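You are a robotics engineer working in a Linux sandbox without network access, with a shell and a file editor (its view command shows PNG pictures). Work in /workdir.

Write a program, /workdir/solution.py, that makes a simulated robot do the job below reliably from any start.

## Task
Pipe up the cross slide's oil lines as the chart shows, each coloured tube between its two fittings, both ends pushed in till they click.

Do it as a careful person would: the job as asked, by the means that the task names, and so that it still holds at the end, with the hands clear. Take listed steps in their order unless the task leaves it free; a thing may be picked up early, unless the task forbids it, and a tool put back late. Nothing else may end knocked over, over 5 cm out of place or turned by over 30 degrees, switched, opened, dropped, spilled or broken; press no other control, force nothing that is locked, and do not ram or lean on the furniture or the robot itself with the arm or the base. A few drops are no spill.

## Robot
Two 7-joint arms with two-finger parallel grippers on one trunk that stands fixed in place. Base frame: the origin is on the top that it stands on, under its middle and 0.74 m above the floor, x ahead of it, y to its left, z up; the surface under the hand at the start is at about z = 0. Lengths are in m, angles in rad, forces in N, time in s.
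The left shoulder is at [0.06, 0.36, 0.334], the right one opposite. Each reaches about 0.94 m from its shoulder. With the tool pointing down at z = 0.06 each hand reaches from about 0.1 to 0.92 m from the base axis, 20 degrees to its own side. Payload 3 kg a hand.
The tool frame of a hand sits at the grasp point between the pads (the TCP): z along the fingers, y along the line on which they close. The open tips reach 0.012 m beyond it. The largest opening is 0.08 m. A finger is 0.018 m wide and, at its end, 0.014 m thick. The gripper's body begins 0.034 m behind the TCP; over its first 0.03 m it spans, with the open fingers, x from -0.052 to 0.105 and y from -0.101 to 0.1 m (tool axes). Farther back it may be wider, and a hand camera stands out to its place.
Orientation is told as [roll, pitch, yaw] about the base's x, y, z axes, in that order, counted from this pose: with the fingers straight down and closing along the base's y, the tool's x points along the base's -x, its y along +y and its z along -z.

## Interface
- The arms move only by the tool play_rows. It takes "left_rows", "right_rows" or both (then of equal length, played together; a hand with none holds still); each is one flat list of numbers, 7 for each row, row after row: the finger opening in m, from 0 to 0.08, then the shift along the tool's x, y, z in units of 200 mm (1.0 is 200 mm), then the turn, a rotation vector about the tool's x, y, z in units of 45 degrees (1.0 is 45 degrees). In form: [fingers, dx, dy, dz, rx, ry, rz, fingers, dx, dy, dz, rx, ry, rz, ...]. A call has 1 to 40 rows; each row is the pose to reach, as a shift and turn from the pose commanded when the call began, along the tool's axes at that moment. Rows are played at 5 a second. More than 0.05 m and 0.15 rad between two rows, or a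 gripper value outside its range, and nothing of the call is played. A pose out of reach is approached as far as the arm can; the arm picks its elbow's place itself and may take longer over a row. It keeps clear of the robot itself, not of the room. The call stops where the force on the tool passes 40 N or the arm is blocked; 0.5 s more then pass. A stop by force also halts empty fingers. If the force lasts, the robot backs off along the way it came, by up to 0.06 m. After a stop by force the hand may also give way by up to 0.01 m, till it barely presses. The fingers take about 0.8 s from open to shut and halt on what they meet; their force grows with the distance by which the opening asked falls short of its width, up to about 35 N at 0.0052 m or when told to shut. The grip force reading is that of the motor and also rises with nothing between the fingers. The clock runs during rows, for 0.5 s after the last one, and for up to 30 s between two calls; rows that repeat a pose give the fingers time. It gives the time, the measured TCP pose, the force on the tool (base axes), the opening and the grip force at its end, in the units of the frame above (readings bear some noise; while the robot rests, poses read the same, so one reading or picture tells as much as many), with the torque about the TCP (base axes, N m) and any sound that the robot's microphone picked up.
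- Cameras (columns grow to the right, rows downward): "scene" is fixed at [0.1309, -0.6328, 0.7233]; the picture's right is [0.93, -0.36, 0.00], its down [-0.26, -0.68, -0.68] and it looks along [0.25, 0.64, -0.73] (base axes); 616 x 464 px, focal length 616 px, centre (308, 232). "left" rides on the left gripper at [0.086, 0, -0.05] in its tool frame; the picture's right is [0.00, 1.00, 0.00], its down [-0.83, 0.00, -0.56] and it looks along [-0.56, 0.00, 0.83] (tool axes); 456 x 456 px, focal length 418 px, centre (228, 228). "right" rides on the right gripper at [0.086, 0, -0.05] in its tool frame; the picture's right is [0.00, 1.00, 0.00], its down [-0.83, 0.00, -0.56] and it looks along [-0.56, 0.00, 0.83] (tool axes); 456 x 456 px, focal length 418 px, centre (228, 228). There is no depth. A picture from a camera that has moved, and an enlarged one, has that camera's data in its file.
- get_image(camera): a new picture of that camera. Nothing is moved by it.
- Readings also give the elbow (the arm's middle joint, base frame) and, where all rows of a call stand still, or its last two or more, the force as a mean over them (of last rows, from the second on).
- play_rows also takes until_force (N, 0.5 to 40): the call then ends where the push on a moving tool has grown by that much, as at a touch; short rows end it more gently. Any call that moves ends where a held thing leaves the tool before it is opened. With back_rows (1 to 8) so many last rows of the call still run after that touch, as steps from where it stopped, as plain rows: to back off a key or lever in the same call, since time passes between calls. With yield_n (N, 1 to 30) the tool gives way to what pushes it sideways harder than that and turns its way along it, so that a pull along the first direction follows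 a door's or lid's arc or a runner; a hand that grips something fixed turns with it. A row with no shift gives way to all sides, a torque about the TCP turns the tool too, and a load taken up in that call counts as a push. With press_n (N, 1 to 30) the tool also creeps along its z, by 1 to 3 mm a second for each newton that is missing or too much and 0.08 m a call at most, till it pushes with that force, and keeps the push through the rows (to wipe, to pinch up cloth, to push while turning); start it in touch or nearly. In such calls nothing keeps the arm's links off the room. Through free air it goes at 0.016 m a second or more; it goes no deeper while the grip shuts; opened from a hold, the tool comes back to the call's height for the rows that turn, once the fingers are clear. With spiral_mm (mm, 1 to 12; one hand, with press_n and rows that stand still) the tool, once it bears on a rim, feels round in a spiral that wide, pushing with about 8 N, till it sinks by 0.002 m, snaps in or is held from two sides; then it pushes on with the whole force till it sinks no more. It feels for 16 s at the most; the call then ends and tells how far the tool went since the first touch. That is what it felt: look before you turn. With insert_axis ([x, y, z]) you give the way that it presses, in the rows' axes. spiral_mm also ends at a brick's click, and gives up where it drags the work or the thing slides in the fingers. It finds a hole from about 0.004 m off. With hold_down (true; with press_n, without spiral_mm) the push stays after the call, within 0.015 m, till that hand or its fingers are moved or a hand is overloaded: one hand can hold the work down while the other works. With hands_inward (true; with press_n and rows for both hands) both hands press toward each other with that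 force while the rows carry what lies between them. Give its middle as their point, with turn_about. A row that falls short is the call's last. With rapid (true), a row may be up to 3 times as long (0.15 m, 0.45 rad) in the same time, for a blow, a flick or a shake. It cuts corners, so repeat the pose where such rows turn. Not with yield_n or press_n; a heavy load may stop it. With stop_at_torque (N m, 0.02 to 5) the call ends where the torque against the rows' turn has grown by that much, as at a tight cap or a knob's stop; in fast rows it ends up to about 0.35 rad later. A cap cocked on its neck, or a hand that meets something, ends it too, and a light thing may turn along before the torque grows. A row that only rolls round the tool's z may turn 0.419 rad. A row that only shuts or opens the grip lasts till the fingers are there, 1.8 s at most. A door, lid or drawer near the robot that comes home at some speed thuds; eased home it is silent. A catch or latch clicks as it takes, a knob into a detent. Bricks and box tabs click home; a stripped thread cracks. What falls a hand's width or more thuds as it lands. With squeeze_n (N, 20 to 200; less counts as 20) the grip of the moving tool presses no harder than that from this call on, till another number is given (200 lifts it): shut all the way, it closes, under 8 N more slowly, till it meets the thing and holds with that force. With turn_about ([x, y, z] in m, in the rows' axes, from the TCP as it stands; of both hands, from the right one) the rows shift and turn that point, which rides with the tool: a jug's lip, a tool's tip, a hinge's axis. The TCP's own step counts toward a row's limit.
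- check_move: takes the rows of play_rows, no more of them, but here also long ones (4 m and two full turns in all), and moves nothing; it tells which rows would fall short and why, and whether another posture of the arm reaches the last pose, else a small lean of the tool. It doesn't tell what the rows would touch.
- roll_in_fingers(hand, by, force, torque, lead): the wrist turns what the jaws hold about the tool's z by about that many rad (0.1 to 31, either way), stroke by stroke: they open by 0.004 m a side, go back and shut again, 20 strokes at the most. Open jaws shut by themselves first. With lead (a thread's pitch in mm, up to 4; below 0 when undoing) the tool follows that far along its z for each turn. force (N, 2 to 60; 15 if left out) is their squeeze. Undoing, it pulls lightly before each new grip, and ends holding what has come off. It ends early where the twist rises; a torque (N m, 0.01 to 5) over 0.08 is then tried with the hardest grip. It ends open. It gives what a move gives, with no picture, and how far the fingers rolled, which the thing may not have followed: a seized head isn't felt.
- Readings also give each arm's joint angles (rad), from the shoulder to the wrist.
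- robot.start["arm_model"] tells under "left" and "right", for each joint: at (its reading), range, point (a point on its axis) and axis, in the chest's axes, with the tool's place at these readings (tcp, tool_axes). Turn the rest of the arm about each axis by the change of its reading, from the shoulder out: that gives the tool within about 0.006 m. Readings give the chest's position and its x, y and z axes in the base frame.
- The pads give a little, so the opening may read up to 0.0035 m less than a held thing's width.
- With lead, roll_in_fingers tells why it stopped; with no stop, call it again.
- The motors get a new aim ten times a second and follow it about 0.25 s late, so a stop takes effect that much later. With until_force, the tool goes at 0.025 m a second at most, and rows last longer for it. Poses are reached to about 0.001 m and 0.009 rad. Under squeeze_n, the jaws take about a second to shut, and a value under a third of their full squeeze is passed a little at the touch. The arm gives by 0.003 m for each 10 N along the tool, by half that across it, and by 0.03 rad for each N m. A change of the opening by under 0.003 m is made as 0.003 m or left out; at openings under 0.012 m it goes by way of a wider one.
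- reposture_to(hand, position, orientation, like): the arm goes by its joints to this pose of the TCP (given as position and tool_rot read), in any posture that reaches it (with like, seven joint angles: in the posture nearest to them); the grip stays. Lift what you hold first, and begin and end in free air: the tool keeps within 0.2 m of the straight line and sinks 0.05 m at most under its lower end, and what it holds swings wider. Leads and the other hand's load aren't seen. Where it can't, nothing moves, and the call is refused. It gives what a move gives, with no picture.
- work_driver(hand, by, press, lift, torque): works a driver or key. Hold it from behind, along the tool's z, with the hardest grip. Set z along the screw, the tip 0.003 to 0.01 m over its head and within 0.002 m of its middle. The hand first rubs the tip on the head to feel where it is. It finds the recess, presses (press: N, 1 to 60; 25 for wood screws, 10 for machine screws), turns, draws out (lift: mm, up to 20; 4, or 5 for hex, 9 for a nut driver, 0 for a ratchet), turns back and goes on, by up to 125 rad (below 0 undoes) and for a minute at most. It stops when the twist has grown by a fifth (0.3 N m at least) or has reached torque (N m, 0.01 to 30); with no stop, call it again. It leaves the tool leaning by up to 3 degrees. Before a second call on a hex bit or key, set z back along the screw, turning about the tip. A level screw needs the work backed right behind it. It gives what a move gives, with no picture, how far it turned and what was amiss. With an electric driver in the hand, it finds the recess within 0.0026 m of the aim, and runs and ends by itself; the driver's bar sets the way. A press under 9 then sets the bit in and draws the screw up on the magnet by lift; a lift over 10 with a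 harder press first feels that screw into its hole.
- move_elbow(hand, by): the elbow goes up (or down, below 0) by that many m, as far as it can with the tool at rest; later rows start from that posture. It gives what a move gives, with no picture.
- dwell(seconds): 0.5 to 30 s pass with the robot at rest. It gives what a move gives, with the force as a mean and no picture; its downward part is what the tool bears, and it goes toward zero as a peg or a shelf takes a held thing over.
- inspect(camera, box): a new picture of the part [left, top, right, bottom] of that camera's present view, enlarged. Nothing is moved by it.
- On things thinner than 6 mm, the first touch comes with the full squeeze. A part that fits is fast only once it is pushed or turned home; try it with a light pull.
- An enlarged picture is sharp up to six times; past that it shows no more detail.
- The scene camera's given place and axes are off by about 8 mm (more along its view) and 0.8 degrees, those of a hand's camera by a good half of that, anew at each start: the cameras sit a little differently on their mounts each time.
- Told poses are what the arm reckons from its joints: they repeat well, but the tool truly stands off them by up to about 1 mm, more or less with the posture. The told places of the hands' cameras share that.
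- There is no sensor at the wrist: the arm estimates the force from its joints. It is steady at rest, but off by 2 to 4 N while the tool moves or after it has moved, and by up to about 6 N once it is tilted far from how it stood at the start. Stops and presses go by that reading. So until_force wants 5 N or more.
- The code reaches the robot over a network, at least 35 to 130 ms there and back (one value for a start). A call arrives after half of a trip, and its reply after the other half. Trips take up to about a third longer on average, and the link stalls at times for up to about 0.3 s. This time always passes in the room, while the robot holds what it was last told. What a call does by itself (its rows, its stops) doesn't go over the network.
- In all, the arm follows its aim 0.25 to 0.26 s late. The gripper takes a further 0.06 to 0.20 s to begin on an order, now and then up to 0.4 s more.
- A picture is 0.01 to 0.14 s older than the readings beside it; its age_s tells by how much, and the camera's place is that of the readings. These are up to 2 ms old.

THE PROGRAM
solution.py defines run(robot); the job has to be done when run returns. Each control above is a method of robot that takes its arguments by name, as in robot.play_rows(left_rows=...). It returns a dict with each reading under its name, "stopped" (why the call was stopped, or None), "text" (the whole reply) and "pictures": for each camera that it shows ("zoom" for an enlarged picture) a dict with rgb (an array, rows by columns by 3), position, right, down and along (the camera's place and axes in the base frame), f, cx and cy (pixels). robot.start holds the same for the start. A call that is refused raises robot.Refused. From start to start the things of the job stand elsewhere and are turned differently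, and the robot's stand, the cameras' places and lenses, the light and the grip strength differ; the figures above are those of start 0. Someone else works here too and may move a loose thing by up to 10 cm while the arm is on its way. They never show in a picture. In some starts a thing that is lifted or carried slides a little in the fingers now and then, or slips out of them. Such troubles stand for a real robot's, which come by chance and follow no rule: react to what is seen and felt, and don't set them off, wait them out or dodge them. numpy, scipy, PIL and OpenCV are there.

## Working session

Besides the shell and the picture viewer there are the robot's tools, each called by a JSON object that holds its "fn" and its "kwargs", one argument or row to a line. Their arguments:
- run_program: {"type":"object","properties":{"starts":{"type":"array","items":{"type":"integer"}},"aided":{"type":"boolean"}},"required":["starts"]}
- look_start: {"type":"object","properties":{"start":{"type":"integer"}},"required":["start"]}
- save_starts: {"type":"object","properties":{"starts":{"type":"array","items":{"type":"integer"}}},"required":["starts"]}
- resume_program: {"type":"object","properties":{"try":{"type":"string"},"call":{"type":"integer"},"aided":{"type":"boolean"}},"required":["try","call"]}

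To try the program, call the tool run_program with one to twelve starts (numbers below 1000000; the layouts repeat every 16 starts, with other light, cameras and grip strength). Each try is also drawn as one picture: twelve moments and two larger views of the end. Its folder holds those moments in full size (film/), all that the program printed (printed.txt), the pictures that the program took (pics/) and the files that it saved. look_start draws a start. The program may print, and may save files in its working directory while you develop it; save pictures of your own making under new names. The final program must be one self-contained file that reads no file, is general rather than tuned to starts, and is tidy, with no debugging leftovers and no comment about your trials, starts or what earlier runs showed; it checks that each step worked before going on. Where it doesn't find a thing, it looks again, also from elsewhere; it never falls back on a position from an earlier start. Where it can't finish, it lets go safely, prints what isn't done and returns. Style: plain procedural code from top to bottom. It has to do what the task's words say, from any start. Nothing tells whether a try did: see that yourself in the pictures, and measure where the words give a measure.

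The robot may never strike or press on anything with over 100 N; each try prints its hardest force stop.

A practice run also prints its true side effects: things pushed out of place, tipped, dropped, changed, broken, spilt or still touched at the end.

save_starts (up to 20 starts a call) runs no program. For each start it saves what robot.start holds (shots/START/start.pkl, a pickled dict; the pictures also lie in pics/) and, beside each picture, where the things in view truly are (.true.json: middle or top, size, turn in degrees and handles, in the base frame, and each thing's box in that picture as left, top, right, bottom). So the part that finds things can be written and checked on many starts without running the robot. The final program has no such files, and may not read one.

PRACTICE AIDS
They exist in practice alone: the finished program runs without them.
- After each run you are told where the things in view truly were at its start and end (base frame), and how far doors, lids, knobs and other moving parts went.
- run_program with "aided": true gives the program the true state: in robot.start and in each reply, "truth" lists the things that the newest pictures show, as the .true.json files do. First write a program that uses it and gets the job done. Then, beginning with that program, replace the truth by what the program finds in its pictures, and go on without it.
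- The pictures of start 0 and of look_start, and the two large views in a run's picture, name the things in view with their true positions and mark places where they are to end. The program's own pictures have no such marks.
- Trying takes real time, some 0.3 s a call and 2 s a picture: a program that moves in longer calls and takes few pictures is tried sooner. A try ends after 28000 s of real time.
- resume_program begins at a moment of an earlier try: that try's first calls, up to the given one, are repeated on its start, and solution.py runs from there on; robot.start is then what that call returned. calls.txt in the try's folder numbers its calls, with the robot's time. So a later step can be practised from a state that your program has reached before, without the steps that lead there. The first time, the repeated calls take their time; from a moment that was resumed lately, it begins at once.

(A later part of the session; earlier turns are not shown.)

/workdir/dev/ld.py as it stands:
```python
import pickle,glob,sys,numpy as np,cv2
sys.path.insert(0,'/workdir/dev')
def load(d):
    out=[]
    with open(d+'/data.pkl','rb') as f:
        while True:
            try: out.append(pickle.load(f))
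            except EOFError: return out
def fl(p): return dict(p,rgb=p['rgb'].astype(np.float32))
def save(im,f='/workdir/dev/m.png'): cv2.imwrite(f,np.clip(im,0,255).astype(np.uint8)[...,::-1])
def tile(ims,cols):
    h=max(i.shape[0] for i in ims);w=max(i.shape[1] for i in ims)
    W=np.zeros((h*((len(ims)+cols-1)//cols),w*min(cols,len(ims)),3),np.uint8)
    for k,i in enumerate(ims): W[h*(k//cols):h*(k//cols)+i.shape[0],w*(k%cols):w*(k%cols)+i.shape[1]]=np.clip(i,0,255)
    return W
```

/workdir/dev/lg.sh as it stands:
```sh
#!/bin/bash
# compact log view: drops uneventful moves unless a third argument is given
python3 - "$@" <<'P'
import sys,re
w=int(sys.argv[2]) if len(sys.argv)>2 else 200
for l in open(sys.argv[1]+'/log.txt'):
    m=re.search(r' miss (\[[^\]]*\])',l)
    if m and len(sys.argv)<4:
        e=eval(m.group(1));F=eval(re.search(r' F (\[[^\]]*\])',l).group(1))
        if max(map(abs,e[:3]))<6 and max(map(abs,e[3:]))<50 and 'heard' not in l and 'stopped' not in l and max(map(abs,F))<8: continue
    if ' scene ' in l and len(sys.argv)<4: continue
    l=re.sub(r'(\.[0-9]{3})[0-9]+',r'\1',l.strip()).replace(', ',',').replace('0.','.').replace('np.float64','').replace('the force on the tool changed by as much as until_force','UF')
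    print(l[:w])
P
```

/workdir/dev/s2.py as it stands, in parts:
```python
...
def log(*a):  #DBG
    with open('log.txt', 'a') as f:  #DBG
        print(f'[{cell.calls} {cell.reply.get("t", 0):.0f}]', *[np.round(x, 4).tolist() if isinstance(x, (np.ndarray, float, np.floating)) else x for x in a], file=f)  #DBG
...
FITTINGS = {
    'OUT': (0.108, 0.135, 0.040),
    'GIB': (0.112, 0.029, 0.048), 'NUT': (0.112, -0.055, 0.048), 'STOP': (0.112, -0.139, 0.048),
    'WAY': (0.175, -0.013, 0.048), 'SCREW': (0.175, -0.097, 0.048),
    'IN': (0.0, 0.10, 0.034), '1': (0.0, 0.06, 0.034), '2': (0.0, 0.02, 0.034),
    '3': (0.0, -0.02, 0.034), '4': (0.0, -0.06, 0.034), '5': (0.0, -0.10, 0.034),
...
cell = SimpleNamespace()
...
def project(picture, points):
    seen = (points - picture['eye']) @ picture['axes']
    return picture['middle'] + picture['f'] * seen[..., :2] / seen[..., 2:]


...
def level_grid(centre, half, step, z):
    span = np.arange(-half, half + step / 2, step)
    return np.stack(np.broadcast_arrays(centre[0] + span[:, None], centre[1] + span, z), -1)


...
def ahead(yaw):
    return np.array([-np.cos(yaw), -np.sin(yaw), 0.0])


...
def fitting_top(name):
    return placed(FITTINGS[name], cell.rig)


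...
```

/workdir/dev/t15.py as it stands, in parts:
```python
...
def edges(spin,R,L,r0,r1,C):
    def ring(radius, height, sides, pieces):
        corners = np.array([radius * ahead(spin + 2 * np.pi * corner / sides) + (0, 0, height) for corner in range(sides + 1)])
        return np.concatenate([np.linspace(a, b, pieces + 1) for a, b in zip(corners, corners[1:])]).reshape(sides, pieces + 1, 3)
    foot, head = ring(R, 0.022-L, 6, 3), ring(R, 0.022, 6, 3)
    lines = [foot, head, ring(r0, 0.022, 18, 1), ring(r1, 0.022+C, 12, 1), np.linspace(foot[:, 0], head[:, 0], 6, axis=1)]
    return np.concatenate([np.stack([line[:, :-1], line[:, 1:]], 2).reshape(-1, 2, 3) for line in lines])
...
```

```bash
cd /workdir; dev/lg.sh runs/026_start13 220 all; dev/lg.sh runs/027_start15 220 all | head -30; cd dev; cat > t18.py <<'E'
from ld import *
L=load(sys.argv[1])
W=[e for e in L if e['tag']=='whole']
save(tile([e['pic']['rgb'] for e in W[:4]],4))
for e in W: print([(t['name'][:3],t['centre']) for t in e['truth'] if 'end' in t['name'] and t['centre'][2] not in (0.044,0.058,0.05)])
E
python t18.py ../runs/026_start13
```

```text
[494 1065] left to [.311,.174,.262,-1.2,-.2] miss [0,1,1,8,3,-2] q [.62,-.79,-.04,3.0,.12,.77,-.68] F [-1.4,2.2,2.0] w .08
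[508 1069] left to [.225,.097,.283,-.4,-.05] miss [0,0,0,-3,1,-1] q [.61,-.81,.43,2.87,.34,1.02,.34] F [-.7,.8,.3] w .08
[522 1074] left to [.4,.58,.38,.0,.598] miss [1,-1,-2,-1,3,-2] q [.04,-.13,-.46,2.06,-.28,1.76,-.37] F [-1.1,.7,2.9] w .08
[523 1078] right to [.225,.001,.283,.4,-.05] miss [0,-1,1,-2,3,-2] q [-.0,-.89,1.08,2.58,.81,1.18,.12] F [-.2,-1.0,-.1] w .08
[537 1082] right to [.282,-.096,.262,1.2,-.2] miss [-1,1,0,3,-2,7] q [.19,-.81,.72,2.88,.79,.89,-.92] F [-1.9,.9,1.5] w .08
[551 1086] right to [.268,-.01,.196,1.0,.0] miss [1,0,0,-2,-2,-9] q [-.14,-.5,1.24,2.64,.67,.8,-.45] F [-.6,.2,1.5] w .025
[552 1088] right to [.268,-.01,.096,1.0,.0] miss [0,0,0,-2,0,-2] q [-.81,-.34,1.99,2.65,.75,.46,-.5] F [-1.1,-1.2,3.4] w .025
[553 1091] right to [.268,-.01,.056,1.0,.0] miss [-1,1,0,-2,3,5] q [-1.04,-.45,2.26,2.6,.98,.42,-.67] F [-.1,-.7,3.0] w .025
[554 1093] right fingers .0 .011 27.4 [2.0,-2.1,2.5]
[555 1094] HOME 4 ["right joints allow a turn about the tool's z of: [2.793,-3."]
[556 1096] right fingers .026 .026 .1 [-1.0,.0,2.5]
[557 1098] right to [.268,-.009,.072,1.009,.003] miss [-1,1,-7,-2,0,1] q [-.99,-.42,2.2,2.61,.93,.44,-.64] F [-.4,-.2,.3] w .026
[558 1099] right fingers .07 .069 .0 [-.8,.2,.7]
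[559 1102] right to [.268,-.009,.132,1.009,.003] miss [-1,0,0,0,0,1] q [-.49,-.28,1.62,2.67,.59,.53,-.39] F [-.8,-2.0,.9] w .069
[560 1103] right to [.268,-.009,.212,1.009,.003] miss [1,-1,0,-2,-1,1] q [-.07,-.5,1.14,2.63,.63,.84,-.44] F [-.8,-.1,.6] w .069
[561 1105] right to [.282,-.096,.262,1.2,-.2] miss [-1,0,0,-4,-8,-5] q [.22,-.81,.71,2.88,.77,.87,-.9] F [.1,.1,.5] w .079
[575 1109] right to [.225,.001,.283,.4,-.05] miss [0,0,0,3,5,-5] q [.02,-.85,1.06,2.58,.77,1.15,.14] F [-.5,-1.2,1.1] w .079
[589 1115] right to [.4,-.58,.38,.0,.598] miss [0,0,-2,0,4,3] q [-.57,-.12,.12,2.06,-.24,1.74,-.43] F [-.6,.5,1.7] w .079
[590 1118] left to [.225,.097,.283,-.4,-.05] miss [0,0,1,0,2,0] q [.64,-.8,.4,2.87,.31,1.01,.37] F [-1.2,2.0,1.6] w .08
[604 1122] left to [.311,.174,.262,-1.2,-.2] miss [0,0,0,2,-6,-3] q [.66,-.79,-.08,3.0,.09,.76,-.66] F [-1.0,1.4,1.3] w .08
[566 1200] left to [.348,.292,.262,-1.2,-.2] miss [-1,0,1,-4,3,-3] q [.33,-.84,-.22,3.0,.02,.87,-1.03] F [-.1,1.1,-3.4] w .079  ['stops so far: 9,the hardest at 50 N']
[580 1203] left to [.276,.198,.283,-.4,-.05] miss [0,0,1,4,-7,-2] q [.36,-.98,.31,2.98,.28,1.08,.02] F [.4,.3,-2.5] w .079  ['stops so far: 9,the hardest at 50 N']
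[594 1207] left to [.4,.58,.38,.0,.598] miss [1,0,-1,-3,3,2] q [-.16,-.12,-.26,2.06,-.27,1.76,-.39] F [-1.2,-.3,-1.8] w .079  ['stops so far: 9,the hardest at 50 N']
[595 1211] right to [.276,.102,.283,.4,-.05] miss [3,1,0,-2,-2,0] q [.29,-.1,.83,2.29,.05,.88,.7] F [-.1,-.6,-2.2] w .079  ['stops so far: 9,the hardest at 50 N']
[609 1214] right to [.333,.004,.262,1.2,-.2] miss [0,0,0,-3,3,2] q [.44,-.29,.48,2.6,.32,.63,-.52] F [-.5,.7,-.7] w .079  ['stops so far: 9,the hardest at 50 N']
[623 1218] right to [.32,.250,.196,.0,.0] miss [0,0,0,-2,0,5] q [.64,.58,.61,1.73,-.39,.95,1.41] F [-.2,.3,-1.5] w .025  ['stops so far: 9,the hardest at 50 N']
[624 1220] right to [.32,.250,.096,.0,.0] miss [0,0,0,0,-3,-4] q [.69,.75,.54,1.73,-.51,.81,1.48] F [.1,-.2,-.5] w .025  ['stops so far: 9,the hardest at 50 N']
[625 1224] right to [.32,.250,.056,.0,.0] miss [0,0,0,0,0,3] q [.72,.82,.5,1.72,-.54,.74,1.49] F [-.2,1.1,-1.3] w .025  ['stops so far: 9,the hardest at 50 N']
[626 1225] right fingers .0 .0 32.0 [-.4,.7,-1.6]
[627 1227] right fingers .026 .026 .1 [-.4,.9,-1.3]
[628 1228] right to [.320,.250,.076,.0,.0] miss [1,0,0,0,0,1] q [.7,.78,.52,1.73,-.52,.77,1.48] F [.9,.0,-1.3] w .026  ['stops so far: 9,the hardest at 50 N']
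[629 1229] right fingers .04 .040 .2 [.9,-.5,-1.4]
[630 1232] right to [.320,.250,.136,.0,.0] miss [-1,0,0,0,0,1] q [.67,.67,.56,1.74,-.45,.86,1.44] F [.0,-.1,-2.4] w .040  ['stops so far: 9,the hardest at 50 N']
[631 1234] right to [.320,.250,.216,.0,.0] miss [0,0,0,0,2,1] q [.64,.55,.61,1.72,-.36,.99,1.39] F [.5,-.5,-1.9] w .040  ['stops so far: 9,the hardest at 50 N']
[632 1237] right to [.333,.004,.262,1.2,-.2] miss [0,1,1,0,4,4] q [.38,-.3,.55,2.59,.35,.64,-.54] F [-.7,.3,-1.7] w .08  ['stops so far: 9,the hardest at 50 N']
[646 1240] right to [.276,.102,.283,.4,-.05] miss [0,0,0,3,-6,-7] q [.2,-.12,.93,2.29,.07,.88,.69] F [-.3,-.1,-1.4] w .08  ['stops so far: 9,the hardest at 50 N']
[660 1245] right to [.4,-.58,.38,.0,.598] miss [-1,-1,-2,-1,4,6] q [-.25,-.12,-.18,2.06,-.26,1.75,-.4] F [-.8,.2,-2.1] w .08  ['stops so far: 9,the hardest at 50 N']
[661 1248] left to [.276,.198,.283,-.4,-.05] miss [0,0,0,0,1,6] q [.39,-.97,.28,2.98,.25,1.08,.05] F [-1.1,.8,-1.4] w .079  ['stops so far: 9,the hardest at 50 N']
[675 1251] left to [.348,.292,.262,-1.2,-.2] miss [0,0,-1,3,-8,-5] q [.36,-.84,-.26,3.0,-.02,.85,-1.01] F [-1.3,-.6,-2.6] w .079  ['stops so far: 9,the hardest at 50 N']
[('ora', [0.269, -0.01, 0.048])]
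[('ora', [0.269, -0.01, 0.048])]
[('ora', [0.269, -0.01, 0.048])]
[('ora', [0.269, -0.01, 0.048])]
[]
[]
[]
[]
```

View /workdir/dev/m.png

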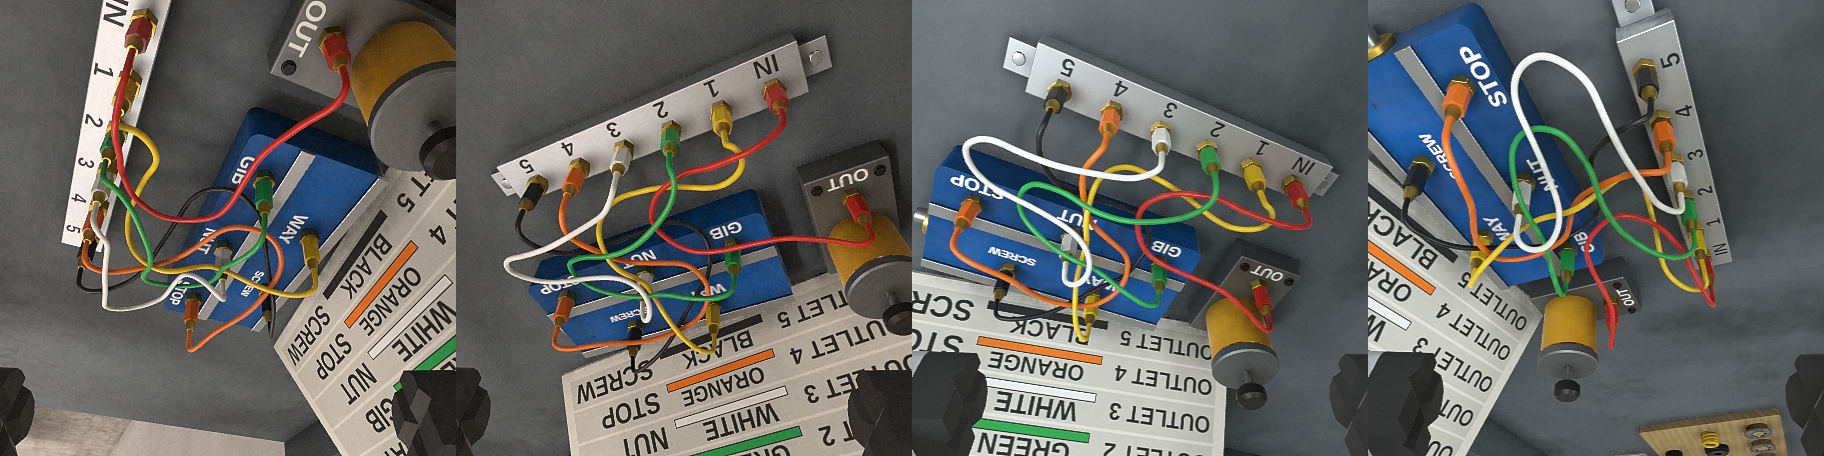

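```bash
cd /workdir/dev; cat > seat2.py <<'E'
from s2 import *
import s2

def hexagon_edges(radius, low, high, spin):
    """Short pieces of the edges of an upright hexagon, as pairs of ends."""
    corners = np.array([radius * ahead(spin + turn) for turn in np.radians(np.arange(0, 361, 60))])
    foot, head = corners + (0, 0, low), corners + (0, 0, high)
    lines = np.concatenate([np.linspace(*ends, 5, axis=1) for ends in ((foot[:-1], foot[1:]), (head[:-1], head[1:]), (foot[1:], head[1:]))])
    return np.stack([lines[:, :-1], lines[:, 1:]], 2).reshape(-1, 2, 3)


def with_slopes(picture, top):
    per_mm = 0.001 * picture['f'] / np.linalg.norm(picture['eye'] - top)
    soft = cv2.GaussianBlur(np.log(picture['rgb'] + 20), (0, 0), BLUR * per_mm)
    return dict(picture, slopes=[np.float32(per_mm) * np.gradient(soft, axis=axis) for axis in (1, 0)])
BLUR=0.25

def outline_fit(picture, top, edges, shifts, leans):
    """How well the near edges of a solid on a fitting show in a picture, for each of some shifts and leans."""
    middles, sight = edges.mean(1), (picture['eye'] - top)[:2]
    near = middles[:, :2] @ sight > -0.35 * np.linalg.norm(sight) * np.linalg.norm(middles[:, :2], axis=1)
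    along = np.diff(project(picture, top + edges[near]), axis=1)[:, 0]
    along /= np.linalg.norm(along, axis=1, keepdims=True)
    points = top + middles[near] + shifts[:, None] + leans[:, None] * (middles[near, 2:] + 0.005)
    pixels = (project(picture, points) - 0.5).astype(np.float32)
    right, down = (cv2.remap(slope, pixels, None, cv2.INTER_LINEAR) for slope in picture['slopes'])
    across = np.linalg.norm(right * along[:, 1:] - down * along[:, :1], axis=2)
    askew = np.linalg.norm(right * along[:, :1] + down * along[:, 1:], axis=2)
    return ((across - askew) / (across + askew + 0.25)).mean(1)
E
cat > t19.py <<'E'
from ld import *
from seat2 import *
e=[e for e in load('/workdir/runs/026_start13') if e['tag']=='check'][0]
cell.rig=e['rig']
S=level_grid((0,0),0.002,0.0002,0.0).reshape(-1,3)
for n in ('1','5','OUT','STOP','GIB','WAY'):
    top=fitting_top(n); P=[with_slopes(fl(p),top) for p in e['pics'][n][1:3]]
    R=[]
    for r in (0.0075,0.008,0.0085,0.009,0.0095):
        for h in (0.005,0.006,0.007,0.008,0.009):
            for sp in (0,30):
                F=[outline_fit(p,top,hexagon_edges(r,-h,0,np.radians(sp)),S,0*S) for p in P]
                R.append((np.mean([f.max() for f in F]).round(3),r,h,sp,[(S[f.argmax()][:2]*1000).round(1).tolist() for f in F]))
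    print(n,sorted(R,reverse=True)[:3])
save(tile([cv2.resize(p['rgb'],(228,228),interpolation=cv2.INTER_AREA) for n in FITTINGS for p in e['pics'][n]],8))
E
python t19.py | sed 's/np.float64//g'; grep -A3 PRESS ../runs/021_start12/log.txt | grep -v scene | cut -c1-120 | head -16
```

```text
1 [((0.537), 0.0085, 0.009, 30, [[-0.8, -0.2], [0.8, -1.4]]), ((0.518), 0.0085, 0.008, 30, [[-1.0, 0.0], [0.8, -1.4]]), ((0.487), 0.0085, 0.007, 30, [[-1.2, 0.0], [0.8, -1.4]])]
5 [((0.53), 0.0085, 0.009, 30, [[-1.0, 0.2], [0.6, -0.6]]), ((0.512), 0.0085, 0.008, 30, [[-1.2, 0.6], [0.2, -0.6]]), ((0.481), 0.0085, 0.007, 30, [[-1.4, 1.0], [0.0, -0.6]])]
OUT [((0.563), 0.0085, 0.009, 30, [[-1.0, -0.2], [0.8, -1.2]]), ((0.545), 0.0085, 0.008, 30, [[-1.2, -0.2], [0.4, -1.6]]), ((0.48), 0.009, 0.009, 30, [[-0.6, 0.0], [1.0, -0.8]])]
STOP [((0.585), 0.0085, 0.009, 30, [[-1.2, 0.6], [0.0, -0.6]]), ((0.58), 0.0085, 0.008, 30, [[-1.6, 1.0], [-0.4, -0.6]]), ((0.49), 0.0085, 0.007, 30, [[-1.4, 0.8], [-0.6, -0.6]])]
GIB [((0.341), 0.0085, 0.009, 30, [[-1.2, 0.0], [0.4, -1.4]]), ((0.329), 0.0085, 0.008, 30, [[-1.4, 0.0], [0.0, -1.6]]), ((0.29), 0.009, 0.009, 30, [[-0.8, 0.0], [1.2, -0.8]])]
WAY [((0.325), 0.0085, 0.005, 30, [[-1.4, 0.2], [-0.2, -1.2]]), ((0.317), 0.0085, 0.008, 30, [[-1.2, 0.2], [-0.2, -1.2]]), ((0.303), 0.009, 0.008, 30, [[-1.0, -0.4], [0.2, -1.4]])]
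[78 165] PRESS 1 -0.3 ['the right : [-0.0004, -0.0004, -0.0084]', 'heard: snap'] [-0.6, -0.5, 1.0] 0.0112
[79 166] right fingers 0.026 0.0262 0.2 [-0.2, -0.8, 0.6]
[80 168] right to [0.3187, 0.2097, 0.082, 1.004, 0.003] miss [0, -1, -1, 0, 0, 0] q [0.73, 0.65, 0.43, 1.9, -0.41, 0.68,
[81 169] right to [0.3187, 0.2097, 0.197, 1.004, 0.003] miss [-1, 0, 1, 0, 0, 0] q [0.67, 0.44, 0.52, 1.9, -0.28, 0.88, 
--
[105 220] PRESS WAY -1.3 ['the left : [-0.0001, 0.0005, -0.0068]', 'heard: snap'] [-0.5, 0.2, -0.8] 0.0112
[106 222] left fingers 0.026 0.0262 0.1 [0.4, -1.2, 1.5]
[107 223] left to [0.4937, 0.1371, 0.0943, -0.007, -0.003] miss [0, 0, -1, 0, 0, -1] q [-0.19, 0.34, 0.61, 2.42, -0.44, 
[108 225] left to [0.4937, 0.1371, 0.2093, -0.007, -0.003] miss [0, -1, 0, 0, 0, -1] q [-0.31, 0.0, 0.79, 2.42, -0.0, 0.
--
[135 279] PRESS 5 -2.3 ['the right : [0.0004, -0.0001, -0.0071]', 'heard: snap'] [0.6, 0.9, -0.2] 0.0112
[136 281] right fingers 0.026 0.0262 0.1 [-1.3, -0.7, 1.8]
[137 282] right to [0.3195, 0.0511, 0.0808, 1.002, 0.002] miss [0, 0, -1, 0, 0, 2] q [0.27, 0.41, 0.66, 2.41, -0.56, 0.4
[138 284] right to [0.3195, 0.0511, 0.1958, 1.002, 0.002] miss [0, 0, 1, 0, 0, 2] q [0.04, 0.05, 0.96, 2.43, -0.06, 0.69
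--
[162 338] PRESS SCREW -0.3 ['the left : [0.0002, 0.0021, -0.0039]'] [0.7, 1.8, 5.6] 0.0112
```

View /workdir/dev/m.png

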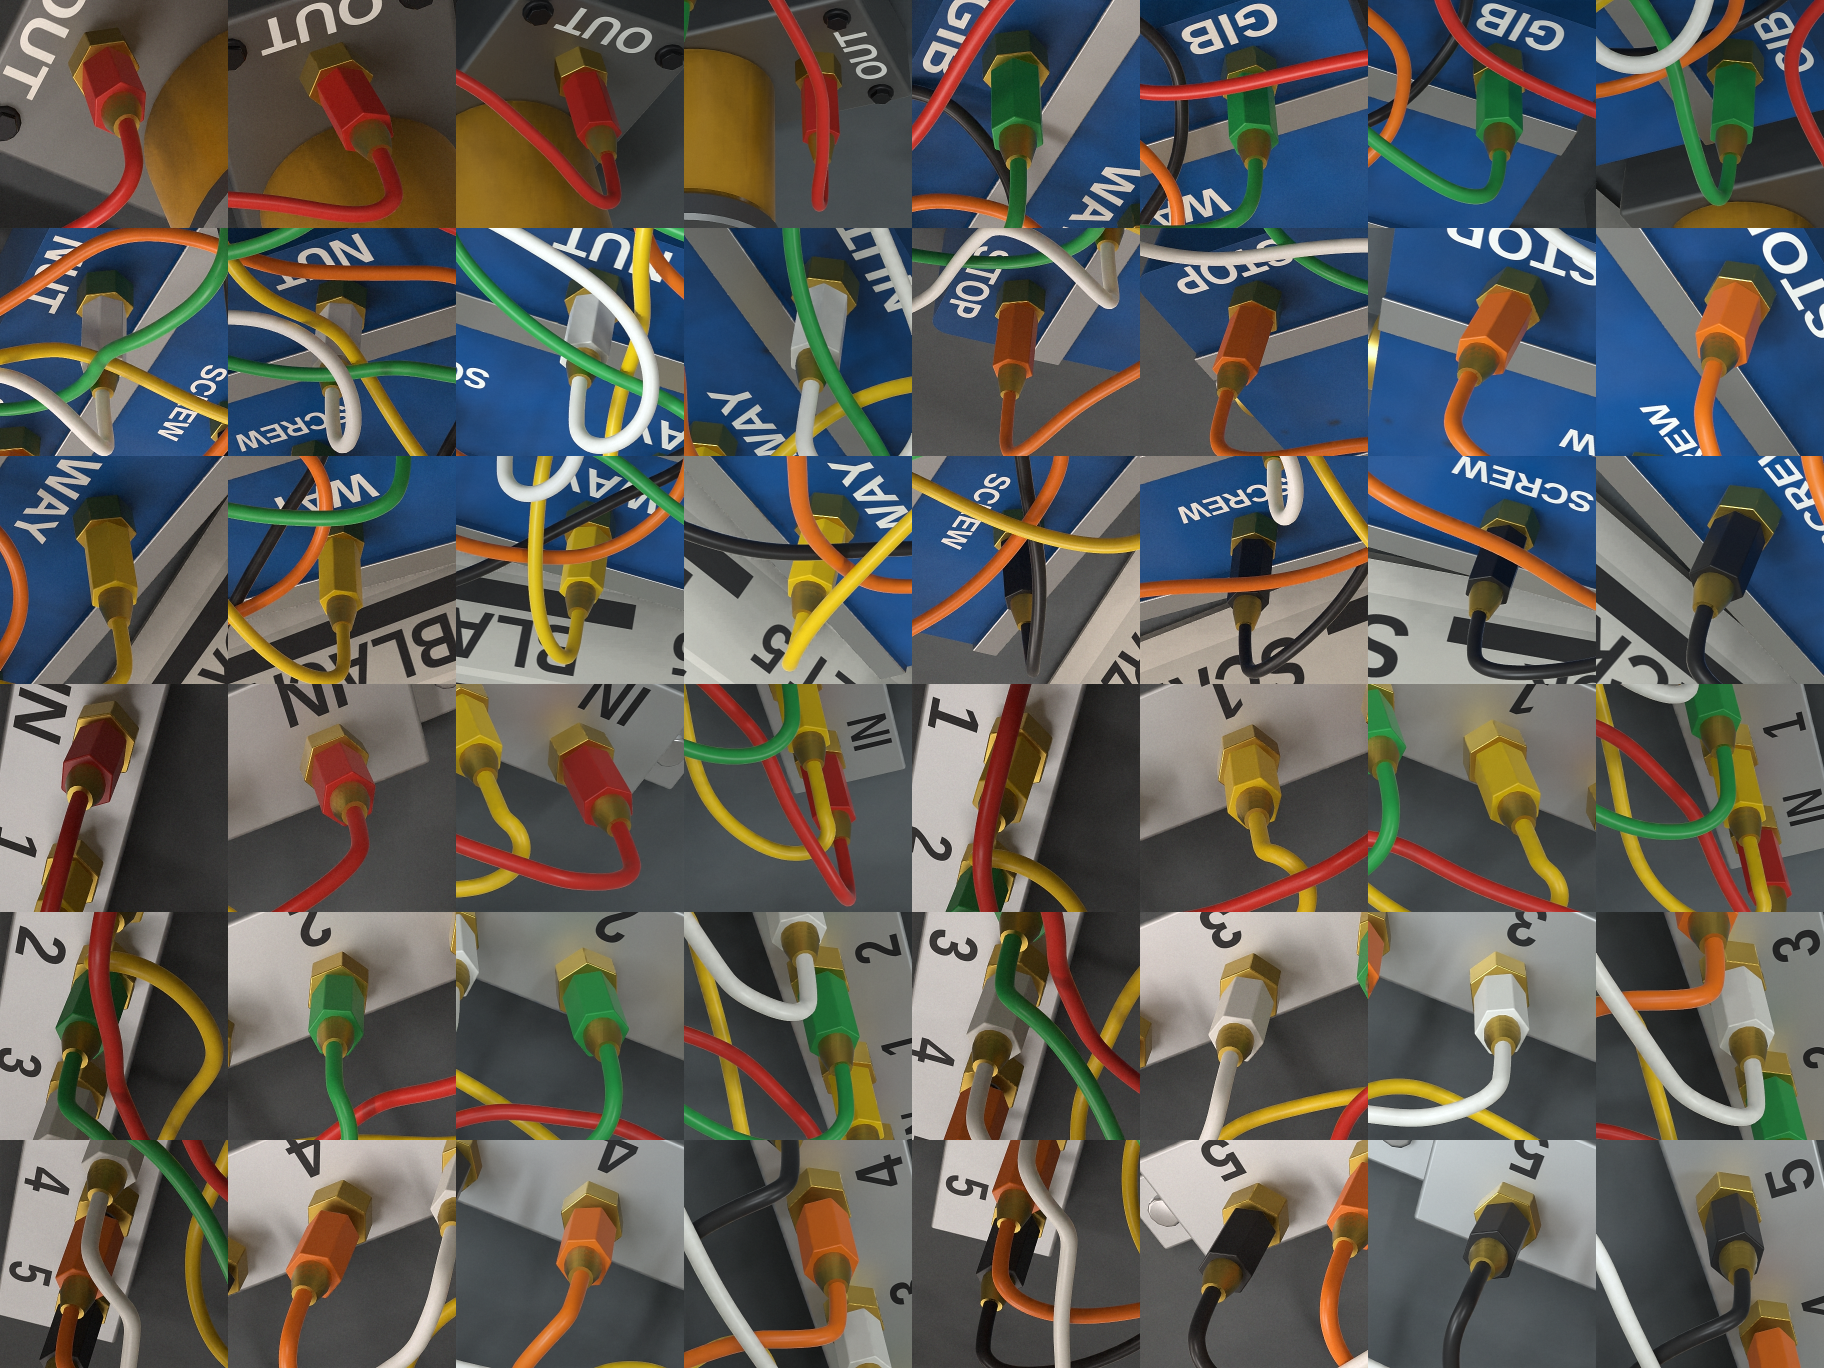

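```bash
cd /workdir/dev; cat >> seat2.py <<'E'

LIFTS = np.arange(-0.002, 0.0071, 0.0005)

def seat_state(pictures, top):
    """How plainly a plug shows in a fitting, and how high it stands out of it."""
    slips = level_grid((0, 0), 0.0024, 0.0002, 0.0).reshape(-1, 3)
    leans = level_grid((0, 0), 0.12, 0.02, 0.0).reshape(-1, 3)
    shifts, leans = np.repeat(LIFTS, len(leans))[:, None] * (0, 0, 1), np.tile(leans, (len(LIFTS), 1))
    fits, weights = [], []
    for picture in pictures:
        picture = with_slopes(picture, top)
        lined_up = outline_fit(picture, top, hexagon_edges(0.0085, -0.0087, 0.0, cell.rig[3] + np.pi / 6), slips, 0 * slips)
        foot = top + slips[lined_up.argmax()]
        fits.append([outline_fit(picture, foot, hexagon_edges(0.0068, 0.0, 0.021, spin), shifts, leans) for spin in np.radians(np.arange(0, 60, 6))])
        weights.append(max(lined_up.max(), 0.01) ** 2)
    fit = np.average(fits, 0, weights).max(0)
    return fit.max(), shifts[fit.argmax(), 2], leans[fit.argmax()][:2], np.sqrt(weights), fit.reshape(len(LIFTS), -1).max(1)
E
cat > t20.py <<'E'
from ld import *
from seat2 import *
import time
for d in sys.argv[1:]:
  for e in [e for e in load(d) if e['tag']=='check']:
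    cell.rig=e['rig'];t0=time.time()
    for n in e['pics']:
        top=fitting_top(n)
        T=[t for t in e['truth'] or [] if 'tube end' in t['name'] and np.linalg.norm(np.array(t['centre'])-top-[0,0,.011])<0.008]
        r=seat_state([fl(p) for p in e['pics'][n]],top)
        print(n,e['seated'][n],round((T[0]['centre'][2]-FITTINGS[n][2]-0.010)*1000) if T else None,'fit %.2f lift %.1f'%(r[0],r[1]*1000),r[2].round(2),r[3].round(2),(r[4][::2]*100).round().astype(int))
    print(time.time()-t0)
E
python t20.py ../runs/026_start13 ../runs/027_start15 | head -39
```

```text
5 black None fit 0.50 lift 1.0 [ 0.   -0.02] [0.24 0.53 0.52 0.59] [27 35 43 50 46 36 31 30 28 26]
SCREW black None fit 0.46 lift 1.0 [0.   0.02] [0.15 0.61 0.53 0.66] [18 23 35 46 31 21 16 11 11 10]
1 yellow 0 fit 0.45 lift 1.0 [ 0.   -0.02] [0.55 0.55 0.52 0.41] [28 32 38 45 41 35 28 26 24 23]
WAY yellow 0 fit 0.42 lift 1.0 [-0.02 -0.02] [0.57 0.31 0.31 0.45] [22 27 31 42 31 25 20 19 15 13]
OUT red 0 fit 0.47 lift 1.0 [-0.02  0.  ] [0.57 0.51 0.63 0.43] [21 28 34 47 39 31 27 22 20 19]
IN red 0 fit 0.47 lift 1.0 [ 0.   -0.02] [0.63 0.52 0.56 0.4 ] [29 34 42 47 44 37 29 26 26 23]
4 orange 4 fit 0.49 lift 4.5 [ 0.   -0.04] [0.43 0.6  0.51 0.52] [24 25 25 24 28 36 48 47 35 29]
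STOP orange 0 fit 0.51 lift 1.0 [-0.04  0.02] [0.61 0.58 0.63 0.63] [25 31 36 51 41 32 26 21 19 18]
2 green 0 fit 0.43 lift 1.0 [-0.02  0.02] [0.32 0.67 0.52 0.53] [22 27 36 43 38 31 27 22 19 18]
GIB green 0 fit 0.55 lift 1.0 [-0.02 -0.04] [0.6  0.32 0.37 0.56] [26 30 35 55 44 36 29 24 21 21]
3 white 0 fit 0.44 lift 1.0 [-0.02 -0.02] [0.44 0.62 0.52 0.4 ] [22 30 38 44 38 28 24 20 19 17]
NUT white 0 fit 0.29 lift 0.5 [-0.02  0.02] [0.58 0.52 0.25 0.48] [15 18 25 28 17 14 13 13 13 12]
12.4346444606781
5 black None fit 0.50 lift 1.0 [ 0.   -0.02] [0.58 0.52 0.52 0.41] [26 33 41 50 46 35 28 27 25 25]
SCREW black None fit 0.53 lift 1.0 [0.   0.02] [0.64 0.39 0.5  0.21] [22 27 38 53 38 29 24 18 18 17]
1 yellow 0 fit 0.46 lift 0.5 [ 0.   -0.02] [0.41 0.51 0.54 0.55] [29 32 42 45 40 35 29 27 25 23]
WAY yellow 0 fit 0.46 lift 1.0 [-0.02 -0.02] [0.47 0.59 0.48 0.59] [24 30 32 46 35 31 26 22 18 18]
OUT red 0 fit 0.48 lift 0.5 [0. 0.] [0.45 0.63 0.51 0.57] [24 29 37 48 38 29 25 22 19 20]
IN red 0 fit 0.50 lift 1.0 [-0.02 -0.04] [0.43 0.57 0.5  0.63] [30 35 43 50 46 35 29 26 25 22]
4 orange 0 fit 0.45 lift 1.0 [-0.02 -0.02] [0.6  0.53 0.58 0.49] [25 29 37 45 35 28 23 20 21 19]
STOP orange 0 fit 0.49 lift 1.0 [-0.04  0.02] [0.61 0.62 0.56 0.61] [25 31 38 49 40 31 26 22 19 18]
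2 green 0 fit 0.48 lift 0.5 [0. 0.] [0.35 0.54 0.66 0.31] [24 32 42 48 42 33 29 25 22 20]
GIB green 0 fit 0.55 lift 1.0 [-0.02 -0.04] [0.52 0.39 0.29 0.6 ] [26 31 35 55 45 37 29 25 22 22]
3 white 0 fit 0.45 lift 1.0 [ 0.02 -0.06] [0.39 0.51 0.61 0.43] [22 26 37 45 36 26 23 18 16 16]
NUT white 0 fit 0.26 lift 1.0 [0. 0.] [0.49 0.2  0.59 0.6 ] [17 14 21 26 15 14 11 11 12 13]
11.398988485336304
5 black None fit 0.49 lift 1.5 [0.02 0.04] [0.39 0.27 0.52 0.57] [24 29 33 44 48 40 31 27 27 26]
SCREW black None fit 0.58 lift 1.0 [0.   0.04] [0.46 0.61 0.6  0.63] [25 31 44 58 43 33 26 20 22 19]
4 orange 0 fit 0.46 lift 1.0 [ 0.02 -0.02] [0.69 0.57 0.47 0.55] [32 34 39 46 38 31 26 23 22 21]
STOP orange 0 fit 0.49 lift 1.0 [-0.04 -0.02] [0.58 0.44 0.63 0.63] [31 35 37 49 39 34 28 25 25 23]
1 yellow 1 fit 0.50 lift 2.0 [-0.02  0.06] [0.64 0.53 0.57 0.6 ] [25 28 30 39 50 42 31 26 24 23]
WAY yellow 6 fit 0.46 lift 7.0 [ 0.1  -0.02] [0.57 0.61 0.36 0.57] [22 19 17 16 20 24 21 19 25 46]
OUT red None fit 0.14 lift -1.0 [-0.12 -0.02] [0.6  0.56 0.66 0.63] [11 14  8  3  7  7  7  5  4  5]
IN red None fit 0.10 lift -2.0 [-0.12  0.02] [0.66 0.52 0.51 0.28] [10  9  6  7  9 10  9  9  9  8]
2 green None fit 0.12 lift 2.5 [0.12 0.12] [0.42 0.69 0.5  0.56] [10  9  7  8 11 11 10  9 10  7]
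GIB green None fit 0.16 lift -1.5 [-0.08  0.1 ] [0.6  0.61 0.48 0.34] [14 14  9  4  4  8  8  6  2  0]
3 white None fit 0.16 lift -2.0 [-0.06 -0.04] [0.76 0.67 0.53 0.34] [16 13 10  8 12 13 12 12  9  8]
NUT white None fit 0.17 lift -1.5 [-0.1 -0.1] [0.58 0.67 0.61 0.63] [16 14 11  2  5  9  9  4  1  1]
10.906282901763916
```

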